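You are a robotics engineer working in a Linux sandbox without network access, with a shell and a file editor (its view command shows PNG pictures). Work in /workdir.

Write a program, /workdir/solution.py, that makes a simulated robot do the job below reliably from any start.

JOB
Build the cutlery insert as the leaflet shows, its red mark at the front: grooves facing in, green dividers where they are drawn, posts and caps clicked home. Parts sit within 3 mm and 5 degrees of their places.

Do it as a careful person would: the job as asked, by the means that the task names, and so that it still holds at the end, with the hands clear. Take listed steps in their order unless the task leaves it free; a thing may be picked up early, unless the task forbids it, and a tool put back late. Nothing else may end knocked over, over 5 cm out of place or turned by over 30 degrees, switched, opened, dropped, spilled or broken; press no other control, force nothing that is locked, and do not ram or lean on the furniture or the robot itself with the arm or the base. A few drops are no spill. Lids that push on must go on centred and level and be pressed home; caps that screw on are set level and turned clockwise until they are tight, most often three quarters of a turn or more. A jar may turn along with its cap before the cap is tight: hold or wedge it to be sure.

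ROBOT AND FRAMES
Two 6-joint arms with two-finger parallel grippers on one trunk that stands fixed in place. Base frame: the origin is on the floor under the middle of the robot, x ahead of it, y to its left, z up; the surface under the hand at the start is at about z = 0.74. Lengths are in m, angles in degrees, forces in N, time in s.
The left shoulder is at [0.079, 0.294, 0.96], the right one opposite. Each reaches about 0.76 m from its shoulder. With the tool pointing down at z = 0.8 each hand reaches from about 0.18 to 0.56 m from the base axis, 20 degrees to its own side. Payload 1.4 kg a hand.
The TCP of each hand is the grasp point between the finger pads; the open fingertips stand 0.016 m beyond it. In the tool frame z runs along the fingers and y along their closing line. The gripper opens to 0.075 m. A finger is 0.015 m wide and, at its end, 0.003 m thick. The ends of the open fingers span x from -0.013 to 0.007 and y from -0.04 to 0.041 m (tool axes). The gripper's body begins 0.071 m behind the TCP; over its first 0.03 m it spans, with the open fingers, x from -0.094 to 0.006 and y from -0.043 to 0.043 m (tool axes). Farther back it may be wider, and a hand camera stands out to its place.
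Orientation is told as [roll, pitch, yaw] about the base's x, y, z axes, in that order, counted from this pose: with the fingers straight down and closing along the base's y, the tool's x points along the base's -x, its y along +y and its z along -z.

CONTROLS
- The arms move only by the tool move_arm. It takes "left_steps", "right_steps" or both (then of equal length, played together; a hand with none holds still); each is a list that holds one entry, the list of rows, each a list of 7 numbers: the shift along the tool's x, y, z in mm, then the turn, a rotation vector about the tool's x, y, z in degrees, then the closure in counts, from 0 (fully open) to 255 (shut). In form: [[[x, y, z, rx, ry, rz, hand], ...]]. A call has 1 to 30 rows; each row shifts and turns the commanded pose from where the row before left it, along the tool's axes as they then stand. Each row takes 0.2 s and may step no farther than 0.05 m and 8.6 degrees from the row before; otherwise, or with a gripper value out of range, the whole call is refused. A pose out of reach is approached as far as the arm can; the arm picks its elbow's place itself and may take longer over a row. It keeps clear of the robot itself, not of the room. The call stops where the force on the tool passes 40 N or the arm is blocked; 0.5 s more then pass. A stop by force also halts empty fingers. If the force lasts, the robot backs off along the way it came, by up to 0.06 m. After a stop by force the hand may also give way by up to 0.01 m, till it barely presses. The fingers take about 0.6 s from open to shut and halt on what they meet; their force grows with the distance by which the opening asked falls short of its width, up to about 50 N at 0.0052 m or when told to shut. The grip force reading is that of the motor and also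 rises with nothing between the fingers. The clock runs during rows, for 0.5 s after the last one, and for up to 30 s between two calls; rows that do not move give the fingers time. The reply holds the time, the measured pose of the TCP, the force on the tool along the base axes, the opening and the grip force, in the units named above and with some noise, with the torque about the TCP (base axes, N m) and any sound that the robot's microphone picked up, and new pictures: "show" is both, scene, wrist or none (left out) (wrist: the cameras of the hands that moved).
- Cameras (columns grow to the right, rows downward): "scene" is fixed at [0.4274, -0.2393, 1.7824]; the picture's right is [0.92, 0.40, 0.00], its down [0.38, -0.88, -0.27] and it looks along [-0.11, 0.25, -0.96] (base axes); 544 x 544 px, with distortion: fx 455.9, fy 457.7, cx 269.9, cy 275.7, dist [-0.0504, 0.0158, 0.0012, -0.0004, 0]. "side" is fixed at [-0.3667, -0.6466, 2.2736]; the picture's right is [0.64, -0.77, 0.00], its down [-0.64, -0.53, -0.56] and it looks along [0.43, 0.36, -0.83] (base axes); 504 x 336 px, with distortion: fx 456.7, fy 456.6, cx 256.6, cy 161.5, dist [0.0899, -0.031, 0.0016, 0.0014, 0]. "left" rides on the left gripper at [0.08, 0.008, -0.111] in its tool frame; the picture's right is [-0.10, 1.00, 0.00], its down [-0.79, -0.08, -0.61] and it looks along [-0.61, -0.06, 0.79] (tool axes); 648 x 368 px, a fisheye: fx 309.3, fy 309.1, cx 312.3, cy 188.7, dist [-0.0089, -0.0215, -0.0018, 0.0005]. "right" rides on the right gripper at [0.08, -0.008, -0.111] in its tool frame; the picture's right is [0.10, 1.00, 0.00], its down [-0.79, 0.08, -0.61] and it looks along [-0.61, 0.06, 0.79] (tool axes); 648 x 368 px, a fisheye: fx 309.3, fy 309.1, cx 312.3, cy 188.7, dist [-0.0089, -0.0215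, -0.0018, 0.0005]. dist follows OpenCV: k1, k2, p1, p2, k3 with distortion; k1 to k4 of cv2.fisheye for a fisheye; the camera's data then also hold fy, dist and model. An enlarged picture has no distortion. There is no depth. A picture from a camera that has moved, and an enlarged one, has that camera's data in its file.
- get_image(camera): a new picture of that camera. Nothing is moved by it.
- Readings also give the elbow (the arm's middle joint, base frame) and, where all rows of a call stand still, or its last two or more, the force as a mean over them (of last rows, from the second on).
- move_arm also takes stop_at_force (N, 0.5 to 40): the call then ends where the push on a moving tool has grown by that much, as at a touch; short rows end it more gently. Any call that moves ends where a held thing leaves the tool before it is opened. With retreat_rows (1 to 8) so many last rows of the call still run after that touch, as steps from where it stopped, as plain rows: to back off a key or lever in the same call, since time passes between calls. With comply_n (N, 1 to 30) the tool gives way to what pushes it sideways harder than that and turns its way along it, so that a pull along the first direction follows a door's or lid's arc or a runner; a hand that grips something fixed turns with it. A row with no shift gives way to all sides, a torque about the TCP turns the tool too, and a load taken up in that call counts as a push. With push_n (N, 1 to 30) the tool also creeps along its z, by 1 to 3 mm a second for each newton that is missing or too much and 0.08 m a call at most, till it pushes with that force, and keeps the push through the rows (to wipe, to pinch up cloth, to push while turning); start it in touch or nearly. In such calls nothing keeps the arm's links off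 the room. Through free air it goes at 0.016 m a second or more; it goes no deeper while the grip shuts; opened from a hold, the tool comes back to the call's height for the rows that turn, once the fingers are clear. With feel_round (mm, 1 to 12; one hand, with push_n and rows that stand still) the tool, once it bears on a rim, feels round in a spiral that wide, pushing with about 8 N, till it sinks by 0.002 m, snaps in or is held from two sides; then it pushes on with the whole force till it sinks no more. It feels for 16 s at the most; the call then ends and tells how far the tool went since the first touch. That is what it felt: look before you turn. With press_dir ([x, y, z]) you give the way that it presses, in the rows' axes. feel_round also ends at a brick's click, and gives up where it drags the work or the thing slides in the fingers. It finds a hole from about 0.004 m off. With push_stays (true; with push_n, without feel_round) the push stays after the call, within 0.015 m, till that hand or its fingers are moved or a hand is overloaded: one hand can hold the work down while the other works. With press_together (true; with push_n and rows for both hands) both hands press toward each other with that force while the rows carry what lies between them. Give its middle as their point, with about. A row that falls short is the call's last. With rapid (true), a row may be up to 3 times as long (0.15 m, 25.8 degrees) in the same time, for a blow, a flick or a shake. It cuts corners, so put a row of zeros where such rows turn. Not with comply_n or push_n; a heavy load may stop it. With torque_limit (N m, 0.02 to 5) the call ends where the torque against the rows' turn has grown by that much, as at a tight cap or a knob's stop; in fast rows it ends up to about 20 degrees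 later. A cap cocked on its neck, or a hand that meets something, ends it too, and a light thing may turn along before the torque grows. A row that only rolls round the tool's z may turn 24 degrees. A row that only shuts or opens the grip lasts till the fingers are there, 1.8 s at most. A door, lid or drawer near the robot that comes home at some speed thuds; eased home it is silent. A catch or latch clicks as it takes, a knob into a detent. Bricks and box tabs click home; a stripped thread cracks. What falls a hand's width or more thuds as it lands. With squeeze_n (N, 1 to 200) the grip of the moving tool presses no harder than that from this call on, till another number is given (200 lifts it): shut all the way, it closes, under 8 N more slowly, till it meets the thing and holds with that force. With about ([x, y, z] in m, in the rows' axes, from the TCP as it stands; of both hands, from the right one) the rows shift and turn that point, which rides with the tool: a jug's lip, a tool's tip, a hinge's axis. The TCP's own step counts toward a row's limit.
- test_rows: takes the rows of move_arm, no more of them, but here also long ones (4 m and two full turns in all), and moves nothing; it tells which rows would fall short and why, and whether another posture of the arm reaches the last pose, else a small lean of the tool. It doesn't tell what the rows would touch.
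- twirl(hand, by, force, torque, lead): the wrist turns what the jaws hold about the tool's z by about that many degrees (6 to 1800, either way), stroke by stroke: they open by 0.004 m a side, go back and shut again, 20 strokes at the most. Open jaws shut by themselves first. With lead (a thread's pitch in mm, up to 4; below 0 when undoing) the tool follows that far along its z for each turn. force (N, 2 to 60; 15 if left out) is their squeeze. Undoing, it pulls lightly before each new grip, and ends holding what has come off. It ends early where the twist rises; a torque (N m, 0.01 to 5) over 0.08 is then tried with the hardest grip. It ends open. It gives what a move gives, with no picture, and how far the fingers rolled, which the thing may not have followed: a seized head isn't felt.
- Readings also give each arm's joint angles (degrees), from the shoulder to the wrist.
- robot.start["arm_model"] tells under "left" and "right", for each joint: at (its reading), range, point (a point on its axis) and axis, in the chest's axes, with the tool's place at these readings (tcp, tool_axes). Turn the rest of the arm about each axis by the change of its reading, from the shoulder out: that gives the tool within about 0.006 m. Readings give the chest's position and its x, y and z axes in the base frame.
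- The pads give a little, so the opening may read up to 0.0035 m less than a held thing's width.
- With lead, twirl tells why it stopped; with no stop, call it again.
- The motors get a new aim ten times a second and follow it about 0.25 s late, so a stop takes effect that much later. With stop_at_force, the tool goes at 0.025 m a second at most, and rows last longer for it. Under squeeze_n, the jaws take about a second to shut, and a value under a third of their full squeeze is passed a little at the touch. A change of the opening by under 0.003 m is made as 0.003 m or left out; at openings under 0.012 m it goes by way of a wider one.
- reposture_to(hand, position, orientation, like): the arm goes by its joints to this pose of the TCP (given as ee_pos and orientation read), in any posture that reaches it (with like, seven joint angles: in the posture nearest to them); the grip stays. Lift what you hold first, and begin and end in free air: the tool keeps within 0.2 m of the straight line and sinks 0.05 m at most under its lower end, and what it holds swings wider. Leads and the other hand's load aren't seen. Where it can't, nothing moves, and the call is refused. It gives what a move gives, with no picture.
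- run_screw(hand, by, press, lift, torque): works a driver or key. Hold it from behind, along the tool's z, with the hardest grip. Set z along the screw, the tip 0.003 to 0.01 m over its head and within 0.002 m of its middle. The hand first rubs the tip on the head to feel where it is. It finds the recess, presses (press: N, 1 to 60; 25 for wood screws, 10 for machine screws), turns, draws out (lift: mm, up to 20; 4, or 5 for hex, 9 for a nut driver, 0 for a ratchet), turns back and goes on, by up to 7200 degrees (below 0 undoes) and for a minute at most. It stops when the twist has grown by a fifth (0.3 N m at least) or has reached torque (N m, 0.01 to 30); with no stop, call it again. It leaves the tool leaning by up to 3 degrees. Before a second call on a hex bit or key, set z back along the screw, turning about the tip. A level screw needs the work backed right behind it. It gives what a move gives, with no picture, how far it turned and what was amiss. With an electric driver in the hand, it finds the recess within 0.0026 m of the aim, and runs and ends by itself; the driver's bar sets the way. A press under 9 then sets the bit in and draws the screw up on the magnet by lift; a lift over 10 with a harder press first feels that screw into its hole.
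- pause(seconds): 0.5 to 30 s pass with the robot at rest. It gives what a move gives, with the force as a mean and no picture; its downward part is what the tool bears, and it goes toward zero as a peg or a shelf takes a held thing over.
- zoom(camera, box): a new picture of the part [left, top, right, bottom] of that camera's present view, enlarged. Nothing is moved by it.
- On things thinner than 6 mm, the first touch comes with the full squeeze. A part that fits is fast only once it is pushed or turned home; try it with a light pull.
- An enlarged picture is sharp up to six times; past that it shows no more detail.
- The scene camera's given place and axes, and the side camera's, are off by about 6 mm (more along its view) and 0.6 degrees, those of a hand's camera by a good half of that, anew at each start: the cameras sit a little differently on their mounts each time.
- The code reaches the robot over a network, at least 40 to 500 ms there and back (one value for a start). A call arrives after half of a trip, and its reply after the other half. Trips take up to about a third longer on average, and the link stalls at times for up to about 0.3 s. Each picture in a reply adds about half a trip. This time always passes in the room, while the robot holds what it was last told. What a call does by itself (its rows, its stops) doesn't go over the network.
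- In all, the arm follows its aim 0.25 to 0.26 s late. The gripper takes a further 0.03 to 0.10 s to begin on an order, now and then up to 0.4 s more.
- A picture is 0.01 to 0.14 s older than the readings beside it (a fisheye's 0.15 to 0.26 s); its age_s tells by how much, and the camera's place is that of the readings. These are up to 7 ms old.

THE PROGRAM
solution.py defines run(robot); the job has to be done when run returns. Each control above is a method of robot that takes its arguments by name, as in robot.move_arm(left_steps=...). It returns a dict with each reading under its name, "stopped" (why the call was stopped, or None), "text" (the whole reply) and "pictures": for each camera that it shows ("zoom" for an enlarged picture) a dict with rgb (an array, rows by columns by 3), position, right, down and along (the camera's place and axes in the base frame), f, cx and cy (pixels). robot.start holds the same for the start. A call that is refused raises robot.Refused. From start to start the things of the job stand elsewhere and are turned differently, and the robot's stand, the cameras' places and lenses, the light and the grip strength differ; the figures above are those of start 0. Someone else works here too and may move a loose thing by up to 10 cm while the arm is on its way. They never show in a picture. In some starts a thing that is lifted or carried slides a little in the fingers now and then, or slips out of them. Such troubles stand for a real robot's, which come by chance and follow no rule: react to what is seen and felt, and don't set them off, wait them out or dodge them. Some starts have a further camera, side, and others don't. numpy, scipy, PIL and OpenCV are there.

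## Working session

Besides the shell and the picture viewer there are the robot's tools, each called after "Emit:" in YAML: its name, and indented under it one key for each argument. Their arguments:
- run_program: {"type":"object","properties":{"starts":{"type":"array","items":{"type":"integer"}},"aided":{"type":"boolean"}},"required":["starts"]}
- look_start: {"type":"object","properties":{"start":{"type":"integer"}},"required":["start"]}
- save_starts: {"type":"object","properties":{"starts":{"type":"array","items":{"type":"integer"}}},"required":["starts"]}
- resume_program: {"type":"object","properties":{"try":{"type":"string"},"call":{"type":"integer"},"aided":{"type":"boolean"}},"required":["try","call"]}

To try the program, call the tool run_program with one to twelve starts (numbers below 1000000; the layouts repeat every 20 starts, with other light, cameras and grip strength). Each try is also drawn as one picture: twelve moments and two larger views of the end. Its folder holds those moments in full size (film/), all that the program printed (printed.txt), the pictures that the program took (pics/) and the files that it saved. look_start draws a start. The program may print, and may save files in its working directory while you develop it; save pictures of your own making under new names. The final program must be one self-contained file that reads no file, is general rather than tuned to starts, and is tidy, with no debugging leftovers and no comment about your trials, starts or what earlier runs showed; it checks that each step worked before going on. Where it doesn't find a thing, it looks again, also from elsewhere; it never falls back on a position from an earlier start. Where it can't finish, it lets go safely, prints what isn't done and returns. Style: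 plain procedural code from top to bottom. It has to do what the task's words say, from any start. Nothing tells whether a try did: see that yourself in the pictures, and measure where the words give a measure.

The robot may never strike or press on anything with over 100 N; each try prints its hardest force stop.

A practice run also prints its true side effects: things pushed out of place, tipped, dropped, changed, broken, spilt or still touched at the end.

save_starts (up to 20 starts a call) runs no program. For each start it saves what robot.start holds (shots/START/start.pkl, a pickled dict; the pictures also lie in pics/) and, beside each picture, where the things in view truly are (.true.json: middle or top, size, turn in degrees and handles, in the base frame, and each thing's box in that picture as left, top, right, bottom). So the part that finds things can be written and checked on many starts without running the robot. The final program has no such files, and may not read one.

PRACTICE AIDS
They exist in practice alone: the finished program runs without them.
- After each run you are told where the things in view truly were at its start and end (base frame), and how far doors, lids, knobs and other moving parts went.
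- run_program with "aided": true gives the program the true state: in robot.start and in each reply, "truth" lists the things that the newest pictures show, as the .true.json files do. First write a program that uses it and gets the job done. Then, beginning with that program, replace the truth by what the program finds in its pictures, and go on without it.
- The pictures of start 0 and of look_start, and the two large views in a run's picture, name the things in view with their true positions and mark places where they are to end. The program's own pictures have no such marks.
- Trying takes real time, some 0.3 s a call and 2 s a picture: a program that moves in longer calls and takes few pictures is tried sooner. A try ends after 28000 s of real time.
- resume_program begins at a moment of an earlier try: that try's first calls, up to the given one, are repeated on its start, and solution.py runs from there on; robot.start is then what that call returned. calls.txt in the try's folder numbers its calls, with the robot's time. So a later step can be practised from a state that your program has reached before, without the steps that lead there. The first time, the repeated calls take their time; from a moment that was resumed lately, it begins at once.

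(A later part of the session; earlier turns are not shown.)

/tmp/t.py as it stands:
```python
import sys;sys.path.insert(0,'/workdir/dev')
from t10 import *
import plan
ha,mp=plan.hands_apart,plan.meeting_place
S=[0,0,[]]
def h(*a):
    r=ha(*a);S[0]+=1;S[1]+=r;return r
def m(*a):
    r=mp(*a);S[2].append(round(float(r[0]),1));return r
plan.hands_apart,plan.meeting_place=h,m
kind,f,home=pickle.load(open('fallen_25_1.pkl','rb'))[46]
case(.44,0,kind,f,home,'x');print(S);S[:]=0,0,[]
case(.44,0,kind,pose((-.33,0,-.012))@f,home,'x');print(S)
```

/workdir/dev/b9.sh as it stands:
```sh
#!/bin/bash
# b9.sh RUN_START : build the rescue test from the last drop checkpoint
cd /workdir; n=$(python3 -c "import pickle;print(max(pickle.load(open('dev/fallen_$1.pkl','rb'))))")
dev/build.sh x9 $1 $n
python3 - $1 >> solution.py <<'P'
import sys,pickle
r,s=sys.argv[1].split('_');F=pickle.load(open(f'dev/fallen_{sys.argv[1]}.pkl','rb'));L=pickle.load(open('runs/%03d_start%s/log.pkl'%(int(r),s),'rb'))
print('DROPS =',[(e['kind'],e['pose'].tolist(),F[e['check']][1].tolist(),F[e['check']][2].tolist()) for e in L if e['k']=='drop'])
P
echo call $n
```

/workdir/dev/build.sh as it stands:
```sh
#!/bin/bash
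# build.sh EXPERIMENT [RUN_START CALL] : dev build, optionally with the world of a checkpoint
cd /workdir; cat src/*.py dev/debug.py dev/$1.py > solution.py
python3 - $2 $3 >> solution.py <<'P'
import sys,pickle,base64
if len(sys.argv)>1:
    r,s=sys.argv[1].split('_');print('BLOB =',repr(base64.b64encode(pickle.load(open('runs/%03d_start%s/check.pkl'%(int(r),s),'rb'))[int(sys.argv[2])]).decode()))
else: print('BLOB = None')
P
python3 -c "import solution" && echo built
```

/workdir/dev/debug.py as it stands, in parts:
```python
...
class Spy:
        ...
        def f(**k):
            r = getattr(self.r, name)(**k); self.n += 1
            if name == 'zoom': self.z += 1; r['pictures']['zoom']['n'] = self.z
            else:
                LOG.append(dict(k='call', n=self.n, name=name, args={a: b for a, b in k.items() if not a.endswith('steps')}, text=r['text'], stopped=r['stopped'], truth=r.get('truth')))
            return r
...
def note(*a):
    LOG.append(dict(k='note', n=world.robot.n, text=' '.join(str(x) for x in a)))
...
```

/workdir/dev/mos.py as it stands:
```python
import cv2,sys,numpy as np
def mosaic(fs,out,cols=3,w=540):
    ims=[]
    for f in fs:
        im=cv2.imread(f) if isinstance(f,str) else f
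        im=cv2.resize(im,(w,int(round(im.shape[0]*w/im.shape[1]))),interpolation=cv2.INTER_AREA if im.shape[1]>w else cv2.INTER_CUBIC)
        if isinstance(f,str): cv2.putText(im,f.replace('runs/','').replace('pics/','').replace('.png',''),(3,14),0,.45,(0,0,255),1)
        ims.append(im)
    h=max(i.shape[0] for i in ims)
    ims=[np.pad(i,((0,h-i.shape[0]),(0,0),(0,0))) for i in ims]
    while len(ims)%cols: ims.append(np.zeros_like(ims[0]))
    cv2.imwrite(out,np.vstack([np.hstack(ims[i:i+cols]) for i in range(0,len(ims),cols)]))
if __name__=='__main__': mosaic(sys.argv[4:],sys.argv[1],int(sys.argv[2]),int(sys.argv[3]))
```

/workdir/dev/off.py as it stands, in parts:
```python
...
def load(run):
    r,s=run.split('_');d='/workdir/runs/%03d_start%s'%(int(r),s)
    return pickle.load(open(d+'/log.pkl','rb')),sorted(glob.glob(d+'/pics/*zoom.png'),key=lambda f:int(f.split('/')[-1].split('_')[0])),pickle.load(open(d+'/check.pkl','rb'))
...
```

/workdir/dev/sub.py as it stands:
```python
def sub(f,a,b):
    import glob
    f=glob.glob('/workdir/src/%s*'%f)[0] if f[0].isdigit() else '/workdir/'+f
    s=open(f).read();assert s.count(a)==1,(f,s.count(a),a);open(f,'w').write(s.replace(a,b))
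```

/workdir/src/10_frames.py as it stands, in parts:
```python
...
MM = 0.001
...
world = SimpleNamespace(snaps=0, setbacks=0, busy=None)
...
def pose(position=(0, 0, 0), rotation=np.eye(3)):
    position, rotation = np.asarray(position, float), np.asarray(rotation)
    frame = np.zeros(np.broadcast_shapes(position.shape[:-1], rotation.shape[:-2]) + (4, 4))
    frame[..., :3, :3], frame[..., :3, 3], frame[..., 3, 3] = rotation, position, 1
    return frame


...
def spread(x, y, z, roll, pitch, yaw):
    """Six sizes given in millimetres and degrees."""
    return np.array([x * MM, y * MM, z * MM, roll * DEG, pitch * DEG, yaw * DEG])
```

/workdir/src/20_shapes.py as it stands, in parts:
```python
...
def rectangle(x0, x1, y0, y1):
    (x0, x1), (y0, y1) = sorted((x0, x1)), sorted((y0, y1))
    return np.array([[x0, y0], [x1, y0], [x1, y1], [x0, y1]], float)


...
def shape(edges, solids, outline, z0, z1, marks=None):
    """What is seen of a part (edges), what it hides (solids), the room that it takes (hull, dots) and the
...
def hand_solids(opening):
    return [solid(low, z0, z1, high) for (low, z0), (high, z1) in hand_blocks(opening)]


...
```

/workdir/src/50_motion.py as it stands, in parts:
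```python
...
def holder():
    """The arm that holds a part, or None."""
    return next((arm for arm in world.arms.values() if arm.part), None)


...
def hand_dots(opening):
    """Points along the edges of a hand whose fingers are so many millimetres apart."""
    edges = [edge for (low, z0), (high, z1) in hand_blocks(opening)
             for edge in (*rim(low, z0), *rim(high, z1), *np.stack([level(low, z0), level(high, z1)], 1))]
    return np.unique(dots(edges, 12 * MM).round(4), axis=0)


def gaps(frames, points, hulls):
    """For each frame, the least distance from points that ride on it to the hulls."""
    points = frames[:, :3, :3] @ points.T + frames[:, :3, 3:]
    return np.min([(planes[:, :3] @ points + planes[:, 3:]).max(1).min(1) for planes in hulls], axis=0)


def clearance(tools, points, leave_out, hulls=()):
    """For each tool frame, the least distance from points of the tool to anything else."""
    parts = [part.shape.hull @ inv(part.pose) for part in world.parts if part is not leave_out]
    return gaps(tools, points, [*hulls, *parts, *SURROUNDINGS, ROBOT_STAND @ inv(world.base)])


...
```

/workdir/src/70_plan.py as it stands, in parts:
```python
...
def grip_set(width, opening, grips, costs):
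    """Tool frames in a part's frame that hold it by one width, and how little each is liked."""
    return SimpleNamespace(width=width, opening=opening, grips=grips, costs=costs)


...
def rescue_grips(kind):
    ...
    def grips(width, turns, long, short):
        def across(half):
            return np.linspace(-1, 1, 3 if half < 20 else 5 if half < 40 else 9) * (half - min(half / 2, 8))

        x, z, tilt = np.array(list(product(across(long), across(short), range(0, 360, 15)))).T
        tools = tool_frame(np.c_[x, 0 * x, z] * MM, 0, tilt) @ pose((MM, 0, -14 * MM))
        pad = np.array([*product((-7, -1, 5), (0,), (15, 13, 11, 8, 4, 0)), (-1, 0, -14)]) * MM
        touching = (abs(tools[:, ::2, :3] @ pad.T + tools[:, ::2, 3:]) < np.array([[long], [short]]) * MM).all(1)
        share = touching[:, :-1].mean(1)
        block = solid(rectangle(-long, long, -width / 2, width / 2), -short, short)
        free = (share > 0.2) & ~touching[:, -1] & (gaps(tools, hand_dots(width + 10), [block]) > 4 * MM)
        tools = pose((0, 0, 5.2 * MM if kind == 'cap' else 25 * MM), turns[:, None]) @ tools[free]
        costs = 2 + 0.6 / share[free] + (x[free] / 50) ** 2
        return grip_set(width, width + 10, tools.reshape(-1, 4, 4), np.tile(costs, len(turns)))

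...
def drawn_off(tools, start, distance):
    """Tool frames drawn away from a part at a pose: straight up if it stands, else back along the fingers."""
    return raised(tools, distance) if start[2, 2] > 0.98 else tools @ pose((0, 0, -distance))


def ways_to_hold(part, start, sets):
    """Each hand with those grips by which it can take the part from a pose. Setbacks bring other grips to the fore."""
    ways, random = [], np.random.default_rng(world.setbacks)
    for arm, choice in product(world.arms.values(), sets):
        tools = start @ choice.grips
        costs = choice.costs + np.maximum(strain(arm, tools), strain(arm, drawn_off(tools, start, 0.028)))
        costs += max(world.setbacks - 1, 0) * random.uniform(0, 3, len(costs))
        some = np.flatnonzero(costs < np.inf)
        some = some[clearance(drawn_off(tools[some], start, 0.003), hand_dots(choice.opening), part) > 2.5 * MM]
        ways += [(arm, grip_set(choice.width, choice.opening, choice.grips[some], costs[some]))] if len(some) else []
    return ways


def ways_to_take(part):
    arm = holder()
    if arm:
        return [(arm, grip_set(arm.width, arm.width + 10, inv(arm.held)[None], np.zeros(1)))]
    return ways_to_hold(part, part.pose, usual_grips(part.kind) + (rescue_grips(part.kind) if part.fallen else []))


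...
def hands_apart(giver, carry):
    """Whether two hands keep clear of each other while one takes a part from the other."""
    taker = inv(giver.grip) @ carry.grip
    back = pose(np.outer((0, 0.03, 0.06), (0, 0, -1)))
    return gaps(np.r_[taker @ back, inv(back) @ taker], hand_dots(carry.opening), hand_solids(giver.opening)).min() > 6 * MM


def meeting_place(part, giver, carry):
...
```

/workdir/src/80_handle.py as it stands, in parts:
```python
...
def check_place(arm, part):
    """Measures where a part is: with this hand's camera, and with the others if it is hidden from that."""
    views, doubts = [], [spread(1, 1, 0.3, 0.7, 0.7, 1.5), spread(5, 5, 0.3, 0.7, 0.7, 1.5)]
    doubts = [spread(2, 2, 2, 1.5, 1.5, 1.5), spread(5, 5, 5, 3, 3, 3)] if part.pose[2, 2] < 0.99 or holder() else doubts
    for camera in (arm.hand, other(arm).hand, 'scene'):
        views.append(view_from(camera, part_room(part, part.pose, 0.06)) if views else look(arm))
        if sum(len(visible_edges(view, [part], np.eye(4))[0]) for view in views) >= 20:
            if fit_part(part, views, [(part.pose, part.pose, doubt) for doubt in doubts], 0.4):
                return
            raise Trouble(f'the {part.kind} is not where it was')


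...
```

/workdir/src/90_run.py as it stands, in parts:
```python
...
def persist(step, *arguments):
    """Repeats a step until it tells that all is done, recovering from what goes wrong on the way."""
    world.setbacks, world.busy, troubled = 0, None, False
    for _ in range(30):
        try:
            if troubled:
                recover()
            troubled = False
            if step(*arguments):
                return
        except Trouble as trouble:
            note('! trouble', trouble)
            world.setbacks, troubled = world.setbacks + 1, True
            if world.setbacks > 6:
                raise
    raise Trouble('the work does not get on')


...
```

```bash
cd /workdir && python3 dev/show.py 26_3 -z 58 63 64 w600 && python3 dev/show.py 26_3 183 198 -k steer | cut -c1-70 | head -4; python3 - <<'E'
import pickle
L=pickle.load(open('runs/026_start3/log.pkl','rb'))
for e in L:
    if e['k']=='call' and e['n'] in (149,151,153,163): print(e['n'],[l for l in e['text'].split('\n') if 'right' in l and ('force' in l or 'joint' in l)])
E
```

```text
n184 {'e': array([ 7.94,  1.08, -0.83,  0.1 , -0.98,  0.06]), 'lead': 
n185 {'e': array([ 7.3 ,  0.89, -0.98, -0.01, -1.22,  0.08]), 'lead': 
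n186 {'e': array([ 7.14,  0.99, -1.44, -0.01, -1.19,  0.07]), 'lead': 
n187 {'e': array([ 6.97,  0.78, -1.53, -0.04, -1.15,  0.05]), 'lead': 
149 ['right_contact_force: [-1.3, 0.1, -0.3]', 'right_finger_force: 0.1', 'right_joint angles: [-12.2, 61.1, 0.0, 57.4, 77.8, 98.6, -10.8]', "right joints allow a turn about the tool's z of: [130.0, -110.0]"]
151 ['right_contact_force: [4.9, -0.8, 6.4]', 'right_finger_force: 0.1', 'right_joint angles: [-13.4, 61.9, 0.0, 64.3, 69.6, 96.7, -12.8]', "right joints allow a turn about the tool's z of: [130.0, -100.0]"]
153 ['right_contact_force: [1.0, -0.7, 7.0]', 'right_finger_force: 0.3', 'right_joint angles: [-13.3, 61.9, 0.0, 64.3, 69.7, 96.8, -13.0]', "right joints allow a turn about the tool's z of: [130.0, -100.0]"]
163 ['right_contact_force: [1.0, -1.0, 9.7]', 'right_finger_force: 0.1', 'right_joint angles: [-13.4, 62.0, 0.0, 64.3, 69.7, 96.9, -12.9]', "right joints allow a turn about the tool's z of: [130.0, -100.0]"]
```

View /workdir/v/a.png

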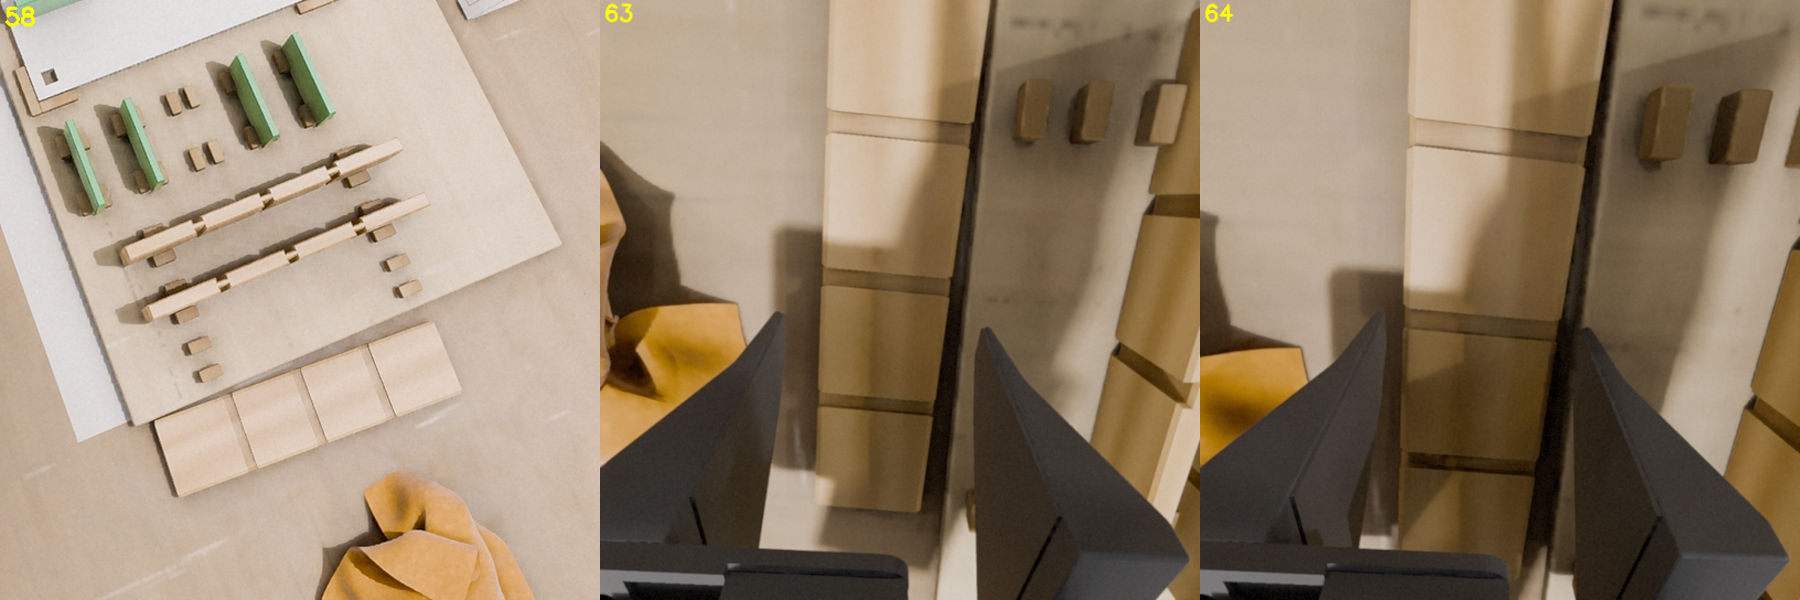

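```bash
cd /workdir && python3 dev/show.py 26_3 86 92 -k steer,note | cut -c1-80 | head; python3 - <<'E'
import sys;sys.path.insert(0,'dev')
from sub import sub
sub('20','rectangle(-140, 193, -375, 375), -12, 0)','rectangle(-140, 193, -386, 386), -12, 0)')
sub('65','(abs(y) < 0.375)','(abs(y) < 0.386)')
sub('65','''    note([round(float(f[0]), 2) for f in fits])
''','''    note('fits', [round(float(f[0]), 2) for f in fits])
''')
E
dev/b9.sh 25_1
```

```text
n90 {'e': array([-2.96, -3.02, -2.17, -0.04,  0.12, -0.2 ]), 'lead': array([0.52
n91 {'e': array([ 0.11,  0.56, -0.21,  0.69, -0.35, -0.19]), 'lead': array([0.52
n92 gripped 9.5 [ 3.82 -0.77  0.88  0.99  1.07 -0.49]
built
call 169
```

Emit:
resume_program:
  try: "025_start1"
  call: 169

```text
start 1: the program ran to its end; ended at 1073 s after 263 calls; force stops 0; side effects: none; picture: runs/027_start1/film.png
truly, at the start (base frame, m): long dark wall middle [0.47, 0.362, 0.777], turned 0.0 degrees; short dark wall middle [0.44, 0.28, 0.777], turned 0.0 degrees; long dark wall middle [0.47, 0.321, 0.777], turned 0.0 degrees; short dark wall middle [0.44, 0.239, 0.777], turned 0.0 degrees; pale long divider middle [0.44, -0.28, 0.777], turned 0.0 degrees; pale long divider middle [0.44, -0.321, 0.777], turned 0.0 degrees; pale long divider middle [0.44, -0.362, 0.777], turned 0.0 degrees; green cross divider middle [0.33, -0.212, 0.777], turned -90.0 degrees; green cross divider middle [0.375, -0.212, 0.777], turned -90.0 degrees; green cross divider middle [0.42, -0.212, 0.777], turned -90.0 degrees; green cross divider middle [0.465, -0.212, 0.777], turned -90.0 degrees; green cross divider middle [0.51, -0.212, 0.777], turned -90.0 degrees; slotted corner post middle [0.335, 0.192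, 0.786], turned -90.0 degrees; black post cap middle [0.616, 0.126, 0.758], turned 135.0 degrees; slotted corner post middle [0.397, 0.192, 0.786], turned -90.0 degrees; black post cap middle [0.61, 0.035, 0.758], turned -90.0 degrees
truly, at the end (base frame, m): long dark wall middle [0.47, 0.364, 0.777], turned 0.0 degrees; short dark wall middle [0.44, 0.28, 0.777], turned 0.0 degrees; long dark wall middle [0.44, 0.059, 0.787], turned 0.0 degrees; short dark wall middle [0.44, 0.239, 0.777], turned 0.0 degrees; pale long divider middle [0.44, -0.28, 0.777], turned 0.0 degrees; pale long divider middle [0.439, -0.03, 0.787], turned 0.0 degrees; pale long divider middle [0.44, -0.362, 0.777], turned 0.0 degrees; green cross divider middle [0.355, -0.088, 0.787], turned -180.0 degrees; green cross divider middle [0.375, -0.212, 0.777], turned -90.0 degrees; green cross divider middle [0.42, -0.212, 0.777], turned -90.0 degrees; green cross divider middle [0.465, -0.212, 0.777], turned -90.0 degrees; green cross divider middle [0.51, -0.212, 0.777], turned -90.0 degrees; slotted corner post middle [0.335, 0.192, 0.786], turned -90.0 degrees; black post cap middle [0.616, 0.126, 0.758], turned 135.0 degrees; slotted corner post middle [0.332, 0.139, 0.786], turned -90.0 degrees; black post cap middle [0.604, 0.025, 0.758], turned -90.0 degrees
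```

```bash
cd /workdir
python3 dev/show.py 27_1 -k note,call | grep -E '!|TROUBLE|carry|gripped|put|stopped|heard|travel|marks|close-up|touch|drag' | cut -c1-170 | head -60
```

```text
n7 marks cap [0.38 0.74]
n7 ! found cap 3 0.84 [ 160. -108.    5.] [ 0.01  0.02 -1.  ]
n7 ! fallen True
n7 carry cap left 0.0 lean 0 w 28.0 grip [ 2.4  -1.39 19.47] [150. -10.   0.] to [-178.   40.]
n15 gripped 26.9 [ 0.3  -0.83 -0.5   0.17  0.22 -0.14]
n18 ! handover 28.0 [  6.   4.  -7.  12. -44.  28.] [-24.  44. 178. -29. -72. -86.]
n28 close-up 13
n35 gripped 30.4 [ 0.71  1.62  0.17 -0.34  0.53 -0.93]
n37 ! trouble the fingers missed the cap
n39 carry cap left 0.0 lean 0 w 28.0 grip [ 1.96 -1.96 19.47] [135. -10.   0.] to [-178.  -40.]
n39 ! handover 28.0 [  5.   2.  -5.  11. -45.  29.] [-23.  45. 178. -29. -72. -86.]
n49 close-up 23
n60 gripped 26.2 [-0.19 -0.33  0.33 -0.16 -0.58  0.05]
n67 travel left lacking 0
n81 put cap [-0.84  0.58  0.03 -0.07  0.07 -0.  ]
n81 ! DONE cap
n89 marks post [0.56 0.43]
n89 ! found post 3 0.64 [-61. 212.  36.] [-0.73  0.    0.68]
n89 ! fallen True
n89 carry post left 2.6 lean 0 w 26.0 grip [-2.66  0.   38.78] [180.  15.   0.] to [-108.  138.]
n99 gripped 25.3 [ 0.04  0.47 -0.78  0.05 -0.55 -0.87]
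n116 move_arm None ['heard: snap']
n120 put post [ 0.23 -0.13  0.39  0.07 -0.23  0.13]
n120 ! DONE post
n128 ! found green divider 3 0.75 [-131. -222.   25.] [ 0. -0.  1.]
n128 ! fallen True
n128 carry green divider right 0.0 lean 0 w 6.0 grip [-3.36  0.   45.53] [  0. -10.   0.] to [-85. -90.]
n136 gripped 5.1 [-0.63 -0.26 -0.05 -0.09  0.01 -0.38]
n149 put green divider [ 0.16  0.66 -0.17 -0.07  0.13 -0.19]
n149 ! DONE green divider
n157 marks long wall [0.38 0.03]
n157 ! found long wall 3 0.64 [ -3. 339.  22.] [ 0.01 -0.95  0.3 ]
n157 ! fallen True
n157 carry long wall right 1.5 lean 0 w 10.0 grip [40.23 -0.   43.41] [180. -35.   0.] to [ 0. 60.]
n160 travel left lacking 8
n177 gripped 0.0 [ 1.02  2.75 -0.78 -1.09  0.21 -0.32]
n179 ! trouble the fingers missed the long wall
n189 marks long wall [0.6  0.07]
n189 ! found long wall 3 0.59 [ -5. 335.  30.] [-0.04 -0.37  0.93]
n189 carry long wall left 3.3 lean 0 w 10.0 grip [-35.21   0.    55.26] [  0. -15.   0.] to [ 0. 60.]
n200 gripped 9.3 [0.42 0.03 0.95 0.35 0.26 0.06]
n214 put long wall [ 0.01 -1.44 -0.09  0.18 -0.02 -0.25]
n214 ! DONE long wall
n222 ! found pale divider 3 0.61 [ -37. -301.   25.] [-0.   -0.01  1.  ]
n222 ! fallen True
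n222 carry pale divider right 5.1 lean 0 w 10.0 grip [66.01  0.   53.62] [  0. -30.   0.] to [  0. -30.]
n230 gripped 9.0 [-0.68  0.28 -0.16 -0.01 -0.07 -0.15]
n231 move_arm stopped in row 6 (right hand): the held thing left the tool; the commanded pose is now the measured one ['stopped in row 6 (right hand): the held thing left
n232 ! trouble the right arm was stopped: stopped in row 6 (right hand): the held thing left the tool; the commanded pose is now the measured one
n241 ! found pale divider 3 0.59 [ -35. -302.   31.] [-0.06  0.01  1.  ]
n241 carry pale divider right 2.9 lean 0 w 10.0 grip [ 4.59 -0.   55.26] [180. -15.   0.] to [  0. -30.]
n250 gripped 9.3 [-0.54  0.33 -0.47 -0.02 -0.06 -0.07]
n253 travel right lacking 2
n263 put pale divider [-0.89 -0.08  0.01  0.1   0.04 -0.08]
n263 ! DONE pale divider
```

```bash
cd /workdir && python3 dev/show.py 27_1 28 60 -k fit,steer,note | cut -c1-130 | head -24; python3 dev/show.py 27_1 158 178 -k fit,steer,note | cut -c1-130 | head -12
```

```text
n28 close-up 13
n29 [91] kit 0.70 [-0.74 -0.35  1.27 -0.31  0.57 -0.04] sd [0.92 0.84 0.54 0.12 0.13 0.06] [(14, 232)]
n30 [92] kit 0.57 [ 0.29 -0.1  -0.32 -0.04 -0.02 -0.16] sd [0.66 0.59 0.38 0.07 0.12 0.06] [(15, 477)]
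n30 [93] cap 0.71 [ 1.42  1.65 -0.96  0.2   0.22  0.  ] sd [0.62 0.47 1.05 1.14 0.98 1.5 ] [(14, 22)]
n32 [95] kit 0.71 [-0.17 -0.33  0.77 -0.09 -0.01  0.06] sd [0.89 0.88 0.86 0.12 0.14 0.07] [(16, 194)]
n33 [96] kit 0.61 [-0.6  -0.16 -0.79 -0.07  0.07 -0.06] sd [0.6  0.56 0.37 0.07 0.12 0.07] [(17, 451)]
n33 {'e': array([-0.17, -0.25,  1.12, -0.01, -0.07,  0.03]), 'lead': array([0.66, 1.47, 1.27, 1.59, 1.23, 1.48])}
n34 {'e': array([ 1.05,  0.56,  0.44,  0.24, -0.29,  0.22]), 'lead': array([0.66, 1.47, 1.27, 1.59, 1.14, 1.51])}
n35 gripped 30.4 [ 0.71  1.62  0.17 -0.34  0.53 -0.93]
n37 ! trouble the fingers missed the cap
n38 [105] kit 0.70 [-0.43 -0.34 -0.23 -0.02  0.1   0.05] sd [0.67 0.57 0.33 0.08 0.1  0.06] [(18, 319)]
n39 [106] kit 0.55 [-0.36 -0.17 -0.38 -0.07  0.07 -0.02] sd [0.73 0.66 0.33 0.1  0.11 0.07] [(19, 453)]
n39 [107] cap 0.71 [ 0.73  0.25 -1.86 -0.27  1.54  0.19] sd [0.11 0.19 0.13 0.77 0.37 0.77] [(18, 22), (19, 25)]
n39 checkpoint 39 calls+zooms
n39 carry cap left 0.0 lean 0 w 28.0 grip [ 1.96 -1.96 19.47] [135. -10.   0.] to [-178.  -40.]
n39 ! handover 28.0 [  5.   2.  -5.  11. -45.  29.] [-23.  45. 178. -29. -72. -86.]
n42 [113] kit 0.56 [-0.33  0.45 -0.62  0.1   0.04 -0.01] sd [0.48 0.47 0.28 0.04 0.04 0.06] [(20, 1078)]
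n44 [115] kit 0.68 [-0.23 -0.15  0.07 -0.01  0.03 -0.01] sd [0.51 0.52 0.36 0.05 0.04 0.05] [(21, 492)]
n45 [116] kit 0.52 [-0.29 -0.94 -0.14 -0.15  0.08 -0.02] sd [0.69 0.6  0.31 0.09 0.11 0.07] [(22, 578)]
n45 [117] cap 0.76 [-0.1  -0.05  0.38  0.6  -0.48 -0.59] sd [0.09 0.15 0.11 0.76 0.36 0.76] [(21, 29), (22, 24)]
n49 close-up 23
n50 [122] kit 0.74 [-0.4   0.09 -0.01 -0.07  0.13 -0.02] sd [0.99 0.91 0.77 0.13 0.13 0.09] [(24, 157)]
n51 [123] kit 0.59 [-0.64 -0.57 -0.25 -0.1   0.06 -0.04] sd [0.58 0.46 0.33 0.06 0.11 0.06] [(25, 561)]
n51 [124] cap 0.75 [-0.39  0.35 -0.13  0.07  0.24  0.  ] sd [0.5  0.58 1.03 1.09 1.07 1.5 ] [(24, 22)]
n159 [440] kit 0.65 [ 0.74 -0.13  0.2  -0.03 -0.01  0.  ] sd [0.48 0.46 0.28 0.04 0.04 0.05] [(73, 923)]
n160 travel left lacking 8
n162 [444] kit 0.55 [ 1.77  0.71 -0.58  0.05 -0.28  0.16] sd [0.36 0.63 0.67 0.08 0.07 0.09] [(74, 365)]
n162 [445] long wall 0.63 [ 1.14 -4.61 -0.66  1.85 -0.06  2.11] sd [1.07 1.31 1.71 0.81 1.17 0.51] [(74, 30)]
n164 [447] kit 0.39 [ 0.7  -0.71  0.77  0.   -0.13  0.11] sd [0.31 0.53 0.59 0.08 0.07 0.09] [(75, 406)]
n164 {'e': array([ 4.07, -1.17, -8.89,  1.32, -1.14, -0.04]), 'lead': array([0.64, 1.24, 0.56, 2.12, 1.4 , 1.26])}
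n165 {'e': array([ 3.93, -0.16, -8.58,  1.33, -1.16,  0.1 ]), 'lead': array([0.79, 1.5 , 0.56, 2.28, 1.61, 1.34])}
n166 {'e': array([ 3.8 ,  0.42, -8.64,  1.43, -1.22,  0.12]), 'lead': array([0.88, 1.74, 0.56, 2.28, 1.78, 1.43])}
n167 {'e': array([ 4.07,  1.58, -8.68,  1.81, -1.45, -0.05]), 'lead': array([0.88, 1.87, 0.56, 2.28, 1.81, 1.52])}
n168 {'e': array([ 4.21,  1.87, -8.68,  1.8 , -1.4 ,  0.04]), 'lead': array([0.88, 1.93, 0.56, 2.28, 1.81, 1.62])}
n169 {'e': array([ 3.96,  2.41, -9.04,  1.82, -1.44,  0.1 ]), 'lead': array([0.88, 1.93, 0.56, 2.28, 1.81, 1.62])}
n170 {'e': array([ 3.7 ,  3.61, -8.69,  2.13, -1.  ,  0.08]), 'lead': array([0.88, 1.96, 0.56, 2.28, 1.81, 1.62])}
```

```bash
cd /workdir && python3 dev/show.py 27_1 -z 13 14 16 72 74 75 w600
```

```text
(no output)
```

View /workdir/v/a.png

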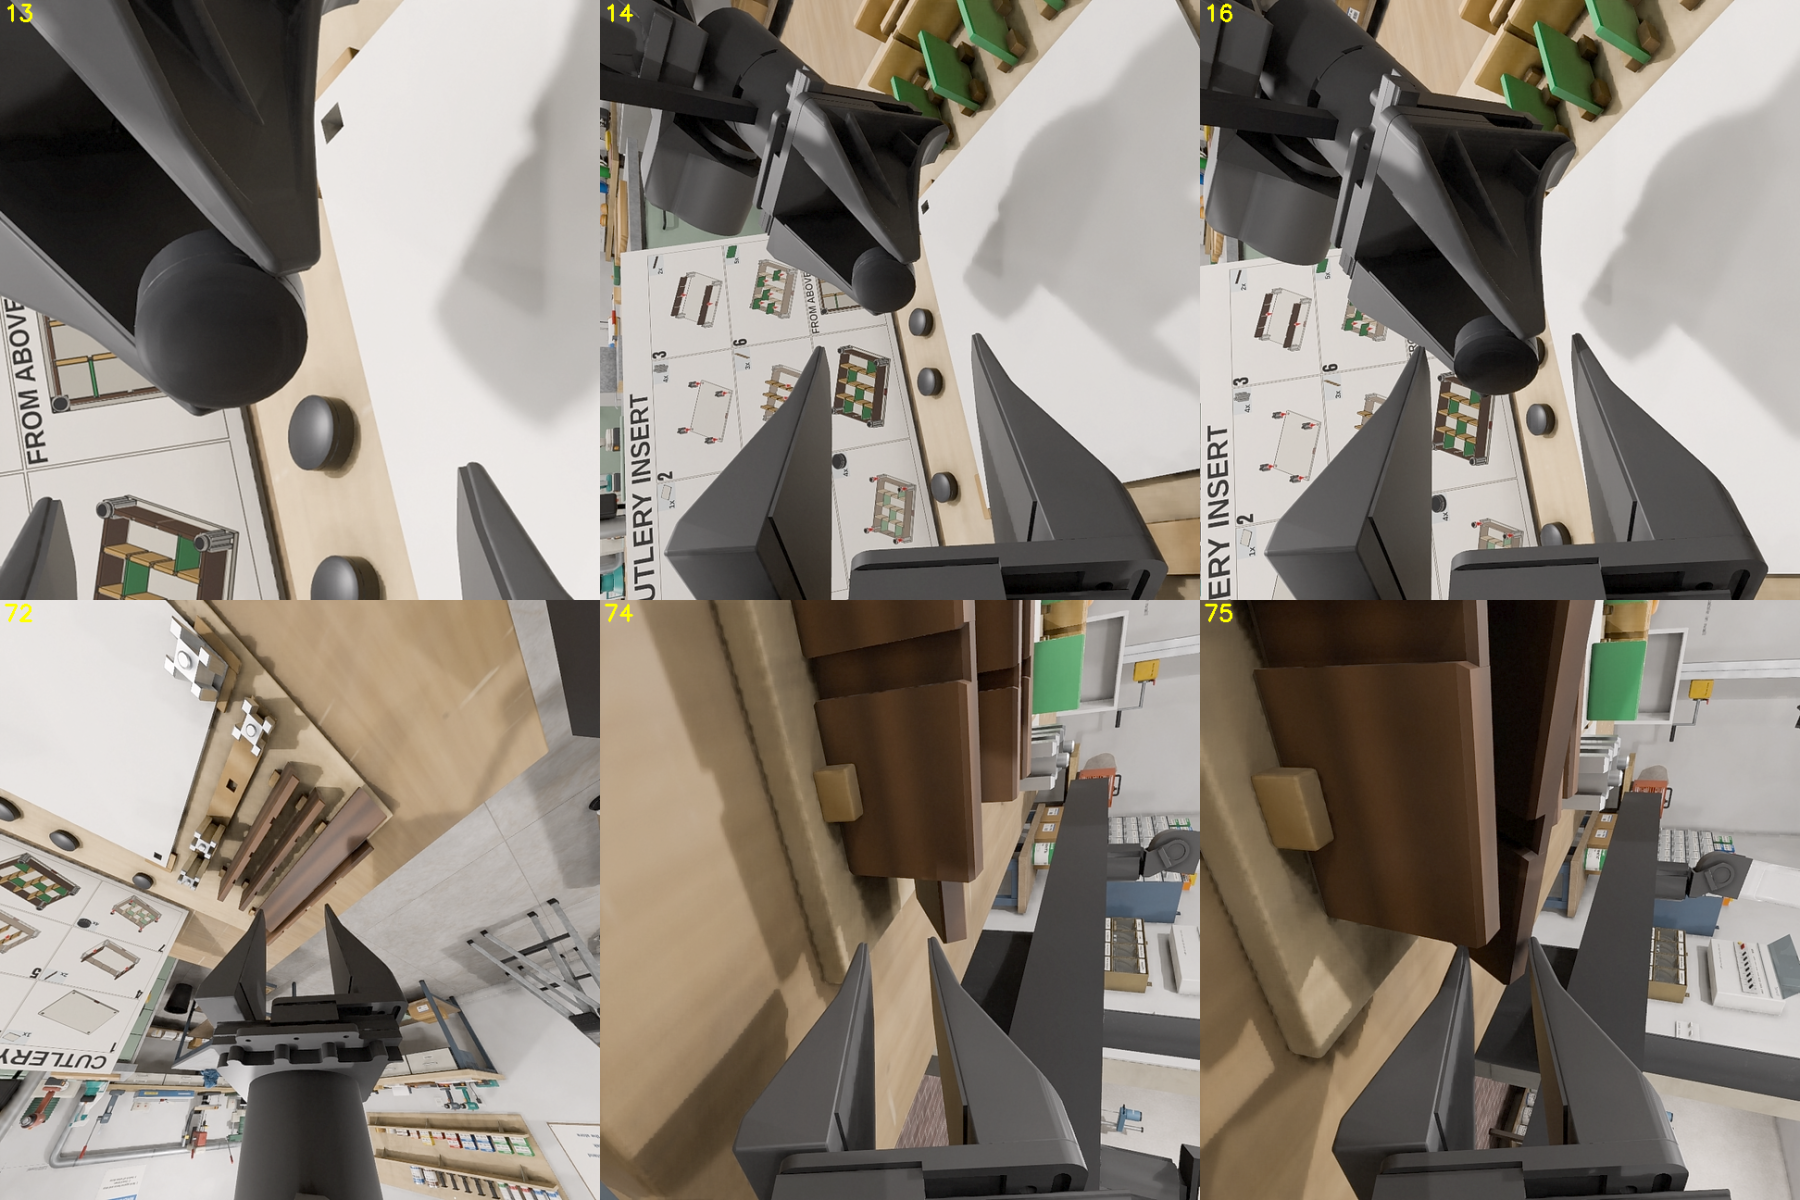

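```bash
cd /workdir && python3 - <<'E'
import sys;sys.path.insert(0,'dev')
from sub import sub
sub('70','''    back = pose(np.outer((0, 0.03, 0.06), (0, 0, -1)))
    return gaps(np.r_[taker @ back, inv(back) @ taker], hand_dots(carry.opening), hand_solids(giver.opening)).min() > 6 * MM
''','''    back = pose(np.outer((0, 0.03, 0.06), (0, 0, -1)))
    return all(gaps(frames, hand_dots(taking), hand_solids(giving)).min() > 5 * MM for frames, taking, giving in (
        (taker @ back, carry.opening, giver.width), (inv(back) @ taker, carry.width, giver.opening), (taker[None], carry.width, giver.width)))
''')
sub('70','''costs = 2 + 0.6 / share[free] + (x[free] / 50) ** 2''','''costs = 2 + (0.5 + (x[free] / 60) ** 2) / share[free] ** 2''')
sub('70','''        costs += max(world.setbacks - 1, 0) * random.uniform(0, 3, len(costs))''','''        costs += 10 * np.maximum(tools[:, 2, 2] + 0.55, 0) + max(world.setbacks - 1, 0) * random.uniform(0, 3, len(costs))''')
sub('70','''grip_set(arm.width, arm.width + 10, inv''','''grip_set(arm.width, min(arm.width + 10, 75), inv''')
sub('80','''    doubts = [spread(2, 2, 2, 1.5, 1.5, 1.5), spread(5, 5, 5, 3, 3, 3)] if part.pose[2, 2] < 0.99 or holder() else doubts
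''','''    if part.pose[2, 2] < 0.99 or holder():
        sway = min(0.05 / part.shape.half[0], 1.5)
        doubts = [spread(1.5, 1.5, 1.5, 1.5, sway, sway)]
''')
E
cd dev; python3 t10.py 1 2>&1 | cut -c1-200; python3 /tmp/t.py | tail -2 | cut -c1-200; cd ..; dev/b9.sh 25_2
```

```text
24_0/74 0.39 post up[-10.  -0.   0.] ways [('l', 26, 66)] HANDOVER l w26 c3.7 at[-18.   0.   0.] q[ 46.  -2. 123.  17.  85. -13.] -> c1.0 q[25. 30. 93. 57. 47. 82.] final True 5s
24_0/176 0.39 pale  up[ 0. -9.  5.] ways [] FAIL 0s
25_1/46 0.44 cap up[ -0.  -0. -10.] ways [('r', 28, 1)] FAIL 0s
25_1/68 0.44 post up[-7. -0.  7.] ways [('l', 26, 22)] l c4.0 x-19 t60 q115/54 0s
25_1/118 0.44 long  up[-0. -9.  5.] ways [('l', 10, 2)] l c8.8 x-124 t-0 q94/97 ->st[-45. -35.]-45 10s
25_2/90 0.44 green up[ -0. -10.   0.] ways [('r', 64, 15)] HANDOVER r w64 c4.0 at[ -0. -12.   7.] q[ 37.  18.  96.  53.  58. -97.] -> c0.0 q[ 59.  -4. 150. -24. 103. -98.] final True 2s
25_2/165 0.44 pale  up[-0. -9.  5.] ways [] FAIL 0s
25_3/137 0.44 cap up[ 2. -2.  9.] ways [('l', 28, 3), ('l', 28, 3)] l c5.3 x8 t45 q58/47 0s
25_3/160 0.44 pale  up[ 0. 10.  0.] ways [] FAIL 0s
25_8/73 0.54 green up[ -0. -10.   3.] ways [('r', 64, 21)] HANDOVER r w64 c8.5 at[ -0. -11.  27.] q[ 25.  45.  73.  59.  40. 108.] -> c3.5 q[ 24.  24.  85.  49.  53. -42.] final True 4s
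x 0.44 cap up[ -0.  -0. -10.] ways [('l', 28, 15), ('r', 28, 22)] HANDOVER l w28 c4.0 at[ 4. -7. -6.] q[ 30.  33. 135. -69.  62. 105.] -> c0.2 q[ 10.  37. 100.  46.  21. 109.] final True 3s
[565, 40, [2.3, 2.3, 1.8, 1.8, 2.3, 1.8, 1.8, 2.3, 2.3, 1.8, 1.7, 1.7, 1.7, 2.3, 2.3, 1.8, 1.8, 1.8, 2.3, 1.8, 2.3, 2.3, 1.8, 2.1, 1.7, 2.1, 1.7, 1.7, 2.1, 2.1, 2.3, 2.3, inf, 3.9, inf, 3.9, 1.8, 1.8,
built
call 165
```

```bash
cd /workdir && python3 - <<'E'
import sys;sys.path.insert(0,'dev')
from sub import sub
sub('70','''        some = some[clearance(drawn_off(tools[some], start, 0.003), hand_dots(choice.opening), part) > 2.5 * MM]
''','''        tight = 2.5 - clearance(drawn_off(tools[some], start, 0.003), hand_dots(choice.opening), part) / MM
        costs[some] += 2 * np.maximum(tight, 0)
        some = some[tight < 2 * part.fallen * max(world.setbacks - 1, 0)]
''')
sub('70','''Setbacks bring other grips to the fore."""''','''
    
    Setbacks bring other grips to the fore, and tighter ones for a part that has fallen.
    """''')
s=open('src/70_plan.py').read().replace('from a pose. \n    \n','from a pose.\n\n');open('src/70_plan.py','w').write(s)
sub('90','world.setbacks > 6','world.setbacks > 8')
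E
dev/b9.sh 25_2
```

```text
built
call 165
```

Emit:
resume_program:
  try: "025_start2"
  call: 165

```text
start 2: the program ran to its end; ended at 992 s after 277 calls; force stops 0; side effects: none; picture: runs/028_start2/film.png
truly, at the start (base frame, m): long dark wall middle [0.47, 0.412, 0.777], turned 0.0 degrees; short dark wall middle [0.44, 0.33, 0.777], turned 0.0 degrees; long dark wall middle [0.47, 0.371, 0.777], turned 0.0 degrees; short dark wall middle [0.44, 0.289, 0.777], turned 0.0 degrees; pale long divider middle [0.44, -0.23, 0.777], turned 0.0 degrees; pale long divider middle [0.44, -0.271, 0.777], turned 0.0 degrees; pale long divider middle [0.44, -0.312, 0.777], turned 0.0 degrees; green cross divider middle [0.33, -0.162, 0.777], turned -90.0 degrees; green cross divider middle [0.375, -0.162, 0.777], turned -90.0 degrees; green cross divider middle [0.42, -0.162, 0.777], turned -90.0 degrees; green cross divider middle [0.465, -0.162, 0.777], turned -90.0 degrees; green cross divider middle [0.51, -0.162, 0.777], turned -90.0 degrees; slotted corner post middle [0.335, 0.242, 0.786], turned -90.0 degrees; black post cap middle [0.61, 0.194, 0.758], turned -74.0 degrees; slotted corner post middle [0.397, 0.242, 0.786], turned -90.0 degrees; black post cap middle [0.61, 0.085, 0.758], turned -90.0 degrees
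truly, at the end (base frame, m): long dark wall middle [0.471, 0.416, 0.777], turned 0.0 degrees; short dark wall middle [0.441, 0.334, 0.777], turned 0.0 degrees; long dark wall middle [0.44, 0.115, 0.787], turned 0.0 degrees; short dark wall middle [0.441, 0.293, 0.777], turned 0.0 degrees; pale long divider middle [0.436, -0.242, 0.776], turned 0.0 degrees; pale long divider middle [0.437, -0.269, 0.777], turned 0.0 degrees; pale long divider middle [0.465, -0.308, 0.777], turned 0.0 degrees; green cross divider middle [0.33, -0.158, 0.777], turned -90.0 degrees; green cross divider middle [0.354, -0.008, 0.765], turned 179.0 degrees; green cross divider middle [0.42, -0.158, 0.777], turned -90.0 degrees; green cross divider middle [0.465, -0.158, 0.777], turned -90.0 degrees; green cross divider middle [0.51, -0.158, 0.777], turned -90.0 degrees; slotted corner post middle [0.336, 0.246, 0.786], turned -90.0 degrees; black post cap middle [0.587, 0.194, 0.758], turned -74.0 degrees; slotted corner post middle [0.398, 0.246, 0.786], turned -90.0 degrees; black post cap middle [0.61, 0.089, 0.758], turned -90.0 degrees
```

```bash
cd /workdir
python3 dev/show.py 28_2 -k note,call | grep -E '!|TROUBLE|carry|gripped|put|stopped|heard|travel|marks|close-up|touch|drag' | cut -c1-150 | head -70
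```

```text
n7 ! found post 3 0.68 [ -1. 193.  43.] [-0.    0.01  1.  ]
n7 ! fallen True
n7 carry post left 0.0 lean 0 w 26.0 grip [ 0.    3.01 35.56] [-90. -10.   0.] to [-108.  138.]
n15 gripped 25.2 [ 0.19  0.14  0.36 -0.03  0.   -0.21]
n18 travel left lacking 1
n31 move_arm None ['heard: snap']
n35 put post [ 0.07 -0.02  0.28  0.08 -0.05 -0.33]
n35 ! DONE post
n43 ! found green divider 3 0.77 [ -69. -216.   15.] [ 0.   -1.    0.03]
n43 ! fallen True
n43 carry green divider left 0.0 lean 0 w 6.0 grip [ 3.36 -0.   45.53] [180. -10.   0.] to [-85. -90.]
n51 gripped 62.9 [-1.15  2.83 -0.37 -0.6  -0.17  0.05]
n54 ! handover 64.0 [ -0. -12.  16. -69.  69.  69.] [-79. -62. 168. -50. -36.  30.]
n63 close-up 30
n71 gripped 5.2 [-0.18  0.34 -0.66 -0.13  0.59 -0.04]
n89 put green divider [-1.04  0.87 -0.02  0.12 -0.04 -0.19]
n89 ! DONE green divider
n96 marks long wall [0.67 0.06]
n96 ! found long wall 3 0.51 [ 14. 329.  37.] [ 0. -0.  1.]
n96 ! fallen True
n96 carry long wall left 0.0 lean 0 w 10.0 grip [-3.36  0.   45.53] [  0. -10.   0.] to [ 0. 60.]
n104 gripped 9.6 [ 0.18  0.11 -0.49  0.07 -0.05  0.08]
n118 put long wall [-0.57  0.2   0.12 -0.01 -0.01 -0.07]
n118 ! DONE long wall
n125 ! found pale divider 3 0.66 [  -3. -295.   22.] [-0.   -0.85  0.52]
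n125 ! fallen True
n125 ! trouble no way
n125 ! trouble no way
n125 ! trouble no way
n125 ! trouble no way
n125 carry pale divider right 19.5 lean 0 w 10.0 grip [74.88 -0.   56.  ] [180.   0.   0.] to [  0. -30.]
n145 gripped 0.0 [  0.65  10.91 -16.56  -3.29   0.76   3.37]
n147 ! trouble the fingers missed the pale divider
n155 ! found pale divider 3 0.6 [  -3. -291.   30.] [0.   0.54 0.84]
n155 carry pale divider right 12.7 lean 0 w 10.0 grip [-70.   0.  46.] [0. 0. 0.] to [  0. -30.]
n175 gripped 23.5 [ -0.99 -15.63  -7.49   4.46   0.59   0.16]
n177 ! trouble the fingers missed the pale divider
n185 ! found pale divider 3 0.63 [  -3. -296.   24.] [0.   0.87 0.49]
n185 carry pale divider right 17.1 lean 0 w 10.0 grip [29.38  0.   44.83] [  0. -20.   0.] to [  0. -30.]
n206 gripped 0.0 [-18.92  13.59 -20.32  -5.11  -4.77  -1.55]
n208 ! trouble the fingers missed the pale divider
n216 ! found pale divider 3 0.61 [  -3. -293.   24.] [-0.   -0.79  0.61]
n216 carry pale divider right 14.7 lean 0 w 10.0 grip [ 4.   -0.   45.21] [180. -15.   0.] to [  0. -30.]
n237 gripped 0.0 [-10.98   5.61 -25.31  -1.95  -0.08   3.24]
n239 ! trouble the fingers missed the pale divider
n254 ! found pale divider 3 0.53 [  -4. -290.   28.] [-0.02  0.58  0.82]
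n254 carry pale divider right 14.5 lean 0 w 10.0 grip [-36.69   0.    45.8 ] [ 0. -5.  0.] to [  0. -30.]
n274 gripped 21.5 [ -4.43 -15.15  -9.21   3.74  -0.86   0.1 ]
n276 ! trouble the fingers missed the pale divider
n276 TROUBLE the fingers missed the pale divider
```

```bash
cd /workdir && python3 - <<'E'
import sys,pickle,glob,numpy as np;sys.path.insert(0,'dev')
from sub import sub
sub('70','''        tight = 2.5 - clearance(drawn_off(tools[some], start, 0.003), hand_dots(choice.opening), part) / MM
        costs[some] += 2 * np.maximum(tight, 0)
        some = some[tight < 2 * part.fallen * max(world.setbacks - 1, 0)]
''','''        some = some[clearance(drawn_off(tools[some], start, 0.003), hand_dots(choice.opening), part) > 2.5 * MM]
''')
sub('70','''from a pose.

    Setbacks bring other grips to the fore, and tighter ones for a part that has fallen.
    """''','''from a pose. Setbacks bring other grips to the fore."""''')
seqs=[]
for d in glob.glob('runs/020_*'):
    L=pickle.load(open(d+'/log.pkl','rb'));cur=[]
    for e in L:
        if e['k']=='steer': cur.append(abs(e['e']).max())
        elif e['k']!='call' or (cur and cur[-1]<1):
            if cur: seqs.append((d[-2:],e['n'],cur));cur=[]
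print(len(seqs))
for t in (3,4,5,6): print(t,[sum(len(s)>k and s[k]>t for _,_,s in seqs) for k in range(1,8)])
for d,n,s in seqs:
    if len(s)>3 and s[3]>5: print(d,n,np.round(s,1))
E
```

```text
884
3 [np.int64(87), np.int64(98), np.int64(69), np.int64(58), np.int64(44), np.int64(38), np.int64(38)]
4 [np.int64(47), np.int64(54), np.int64(43), np.int64(39), np.int64(31), np.int64(28), np.int64(29)]
5 [np.int64(31), np.int64(36), np.int64(24), np.int64(19), np.int64(21), np.int64(16), np.int64(20)]
6 [np.int64(16), np.int64(23), np.int64(14), np.int64(12), np.int64(13), np.int64(9), np.int64(12)]
35 622 [2.9 2.3 3.4 5.  2.2 0.9]
33 328 [6.4 5.7 5.5 5.5 5.2 5.1 5.1 5.1 5.1 5.1 5.1 5. ]
32 194 [4.9 1.2 1.7 5.3 0.8]
32 275 [8.4 2.3 3.3 8.4 2.  1.8 3.5 2.  2.  1.8 1.7 1.5]
32 619 [1.3 2.  2.3 5.2 4.6 3.1 0.8]
26 321 [3.4 9.1 6.4 7.9 2.6 5.  4.6 2.9 4.7 1.3]
26 761 [2.9 9.8 3.6 5.3 2.  0.6]
29 222 [2.4 1.6 2.8 5.6 3.  0.8]
39 494 [5.6 2.6 3.5 5.7 4.  3.4 2.9 3.9 5.7 5.  2.3 4.5]
39 507 [ 4.4  3.7  7.4  5.4  7.8  6.4  4.5  2.4  5.5 10.6  6.7  5.2]
39 517 [2.7 3.1 8.2 7.1 1.9 5.8 3.5 4.7 4.4 0.8]
39 559 [1.  2.9 6.3 5.2 1.4 4.3 7.9 6.7 0.7]
39 593 [9.1 3.1 3.9 8.3 6.5 1.4 4.3 3.1 0.8]
39 833 [1.  1.5 1.3 7.4 4.6 1.3 3.2 4.8 4.9 1.3]
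39 888 [ 6.2  2.9  4.9  9.1  6.3  8.2  4.2 12.7  7.3]
31 410 [ 8.1 11.1  8.1  6.6  4.6  2.7  0.9]
31 622 [ 1.9  4.6 11.   7.2  3.4  3.6  3.8  7.   2.7  3.3  6.5  1.5]
31 830 [ 4.9  7.3  5.7  6.9  5.8  6.5  7.2  6.3  6.3  6.9  6.3 10. ]
31 854 [27.8 18.6 17.6 18.2 14.8 16.2 19.  19.1 15.4 18.  18.4 18.6]
31 867 [23.2 22.9 22.2 22.2 22.2 22.5 22.3 22.3 22.3 22.3 22.5 22.4]
31 880 [23.6 23.2 23.2 23.  22.9 22.9 22.8 23.  22.9 22.7 22.7 22.7]
31 893 [23.2 23.2 22.9 23.  23.  23.  22.9 22.9 22.9 22.6 22.7 22.7]
31 915 [18.6  9.2  9.7 14.2  4.2  5.5  3.7  9.4  6.   7.1  1.3]
31 1013 [ 3.5  3.8  7.8  5.8  9.5 10.9 10.2  4.2]
```

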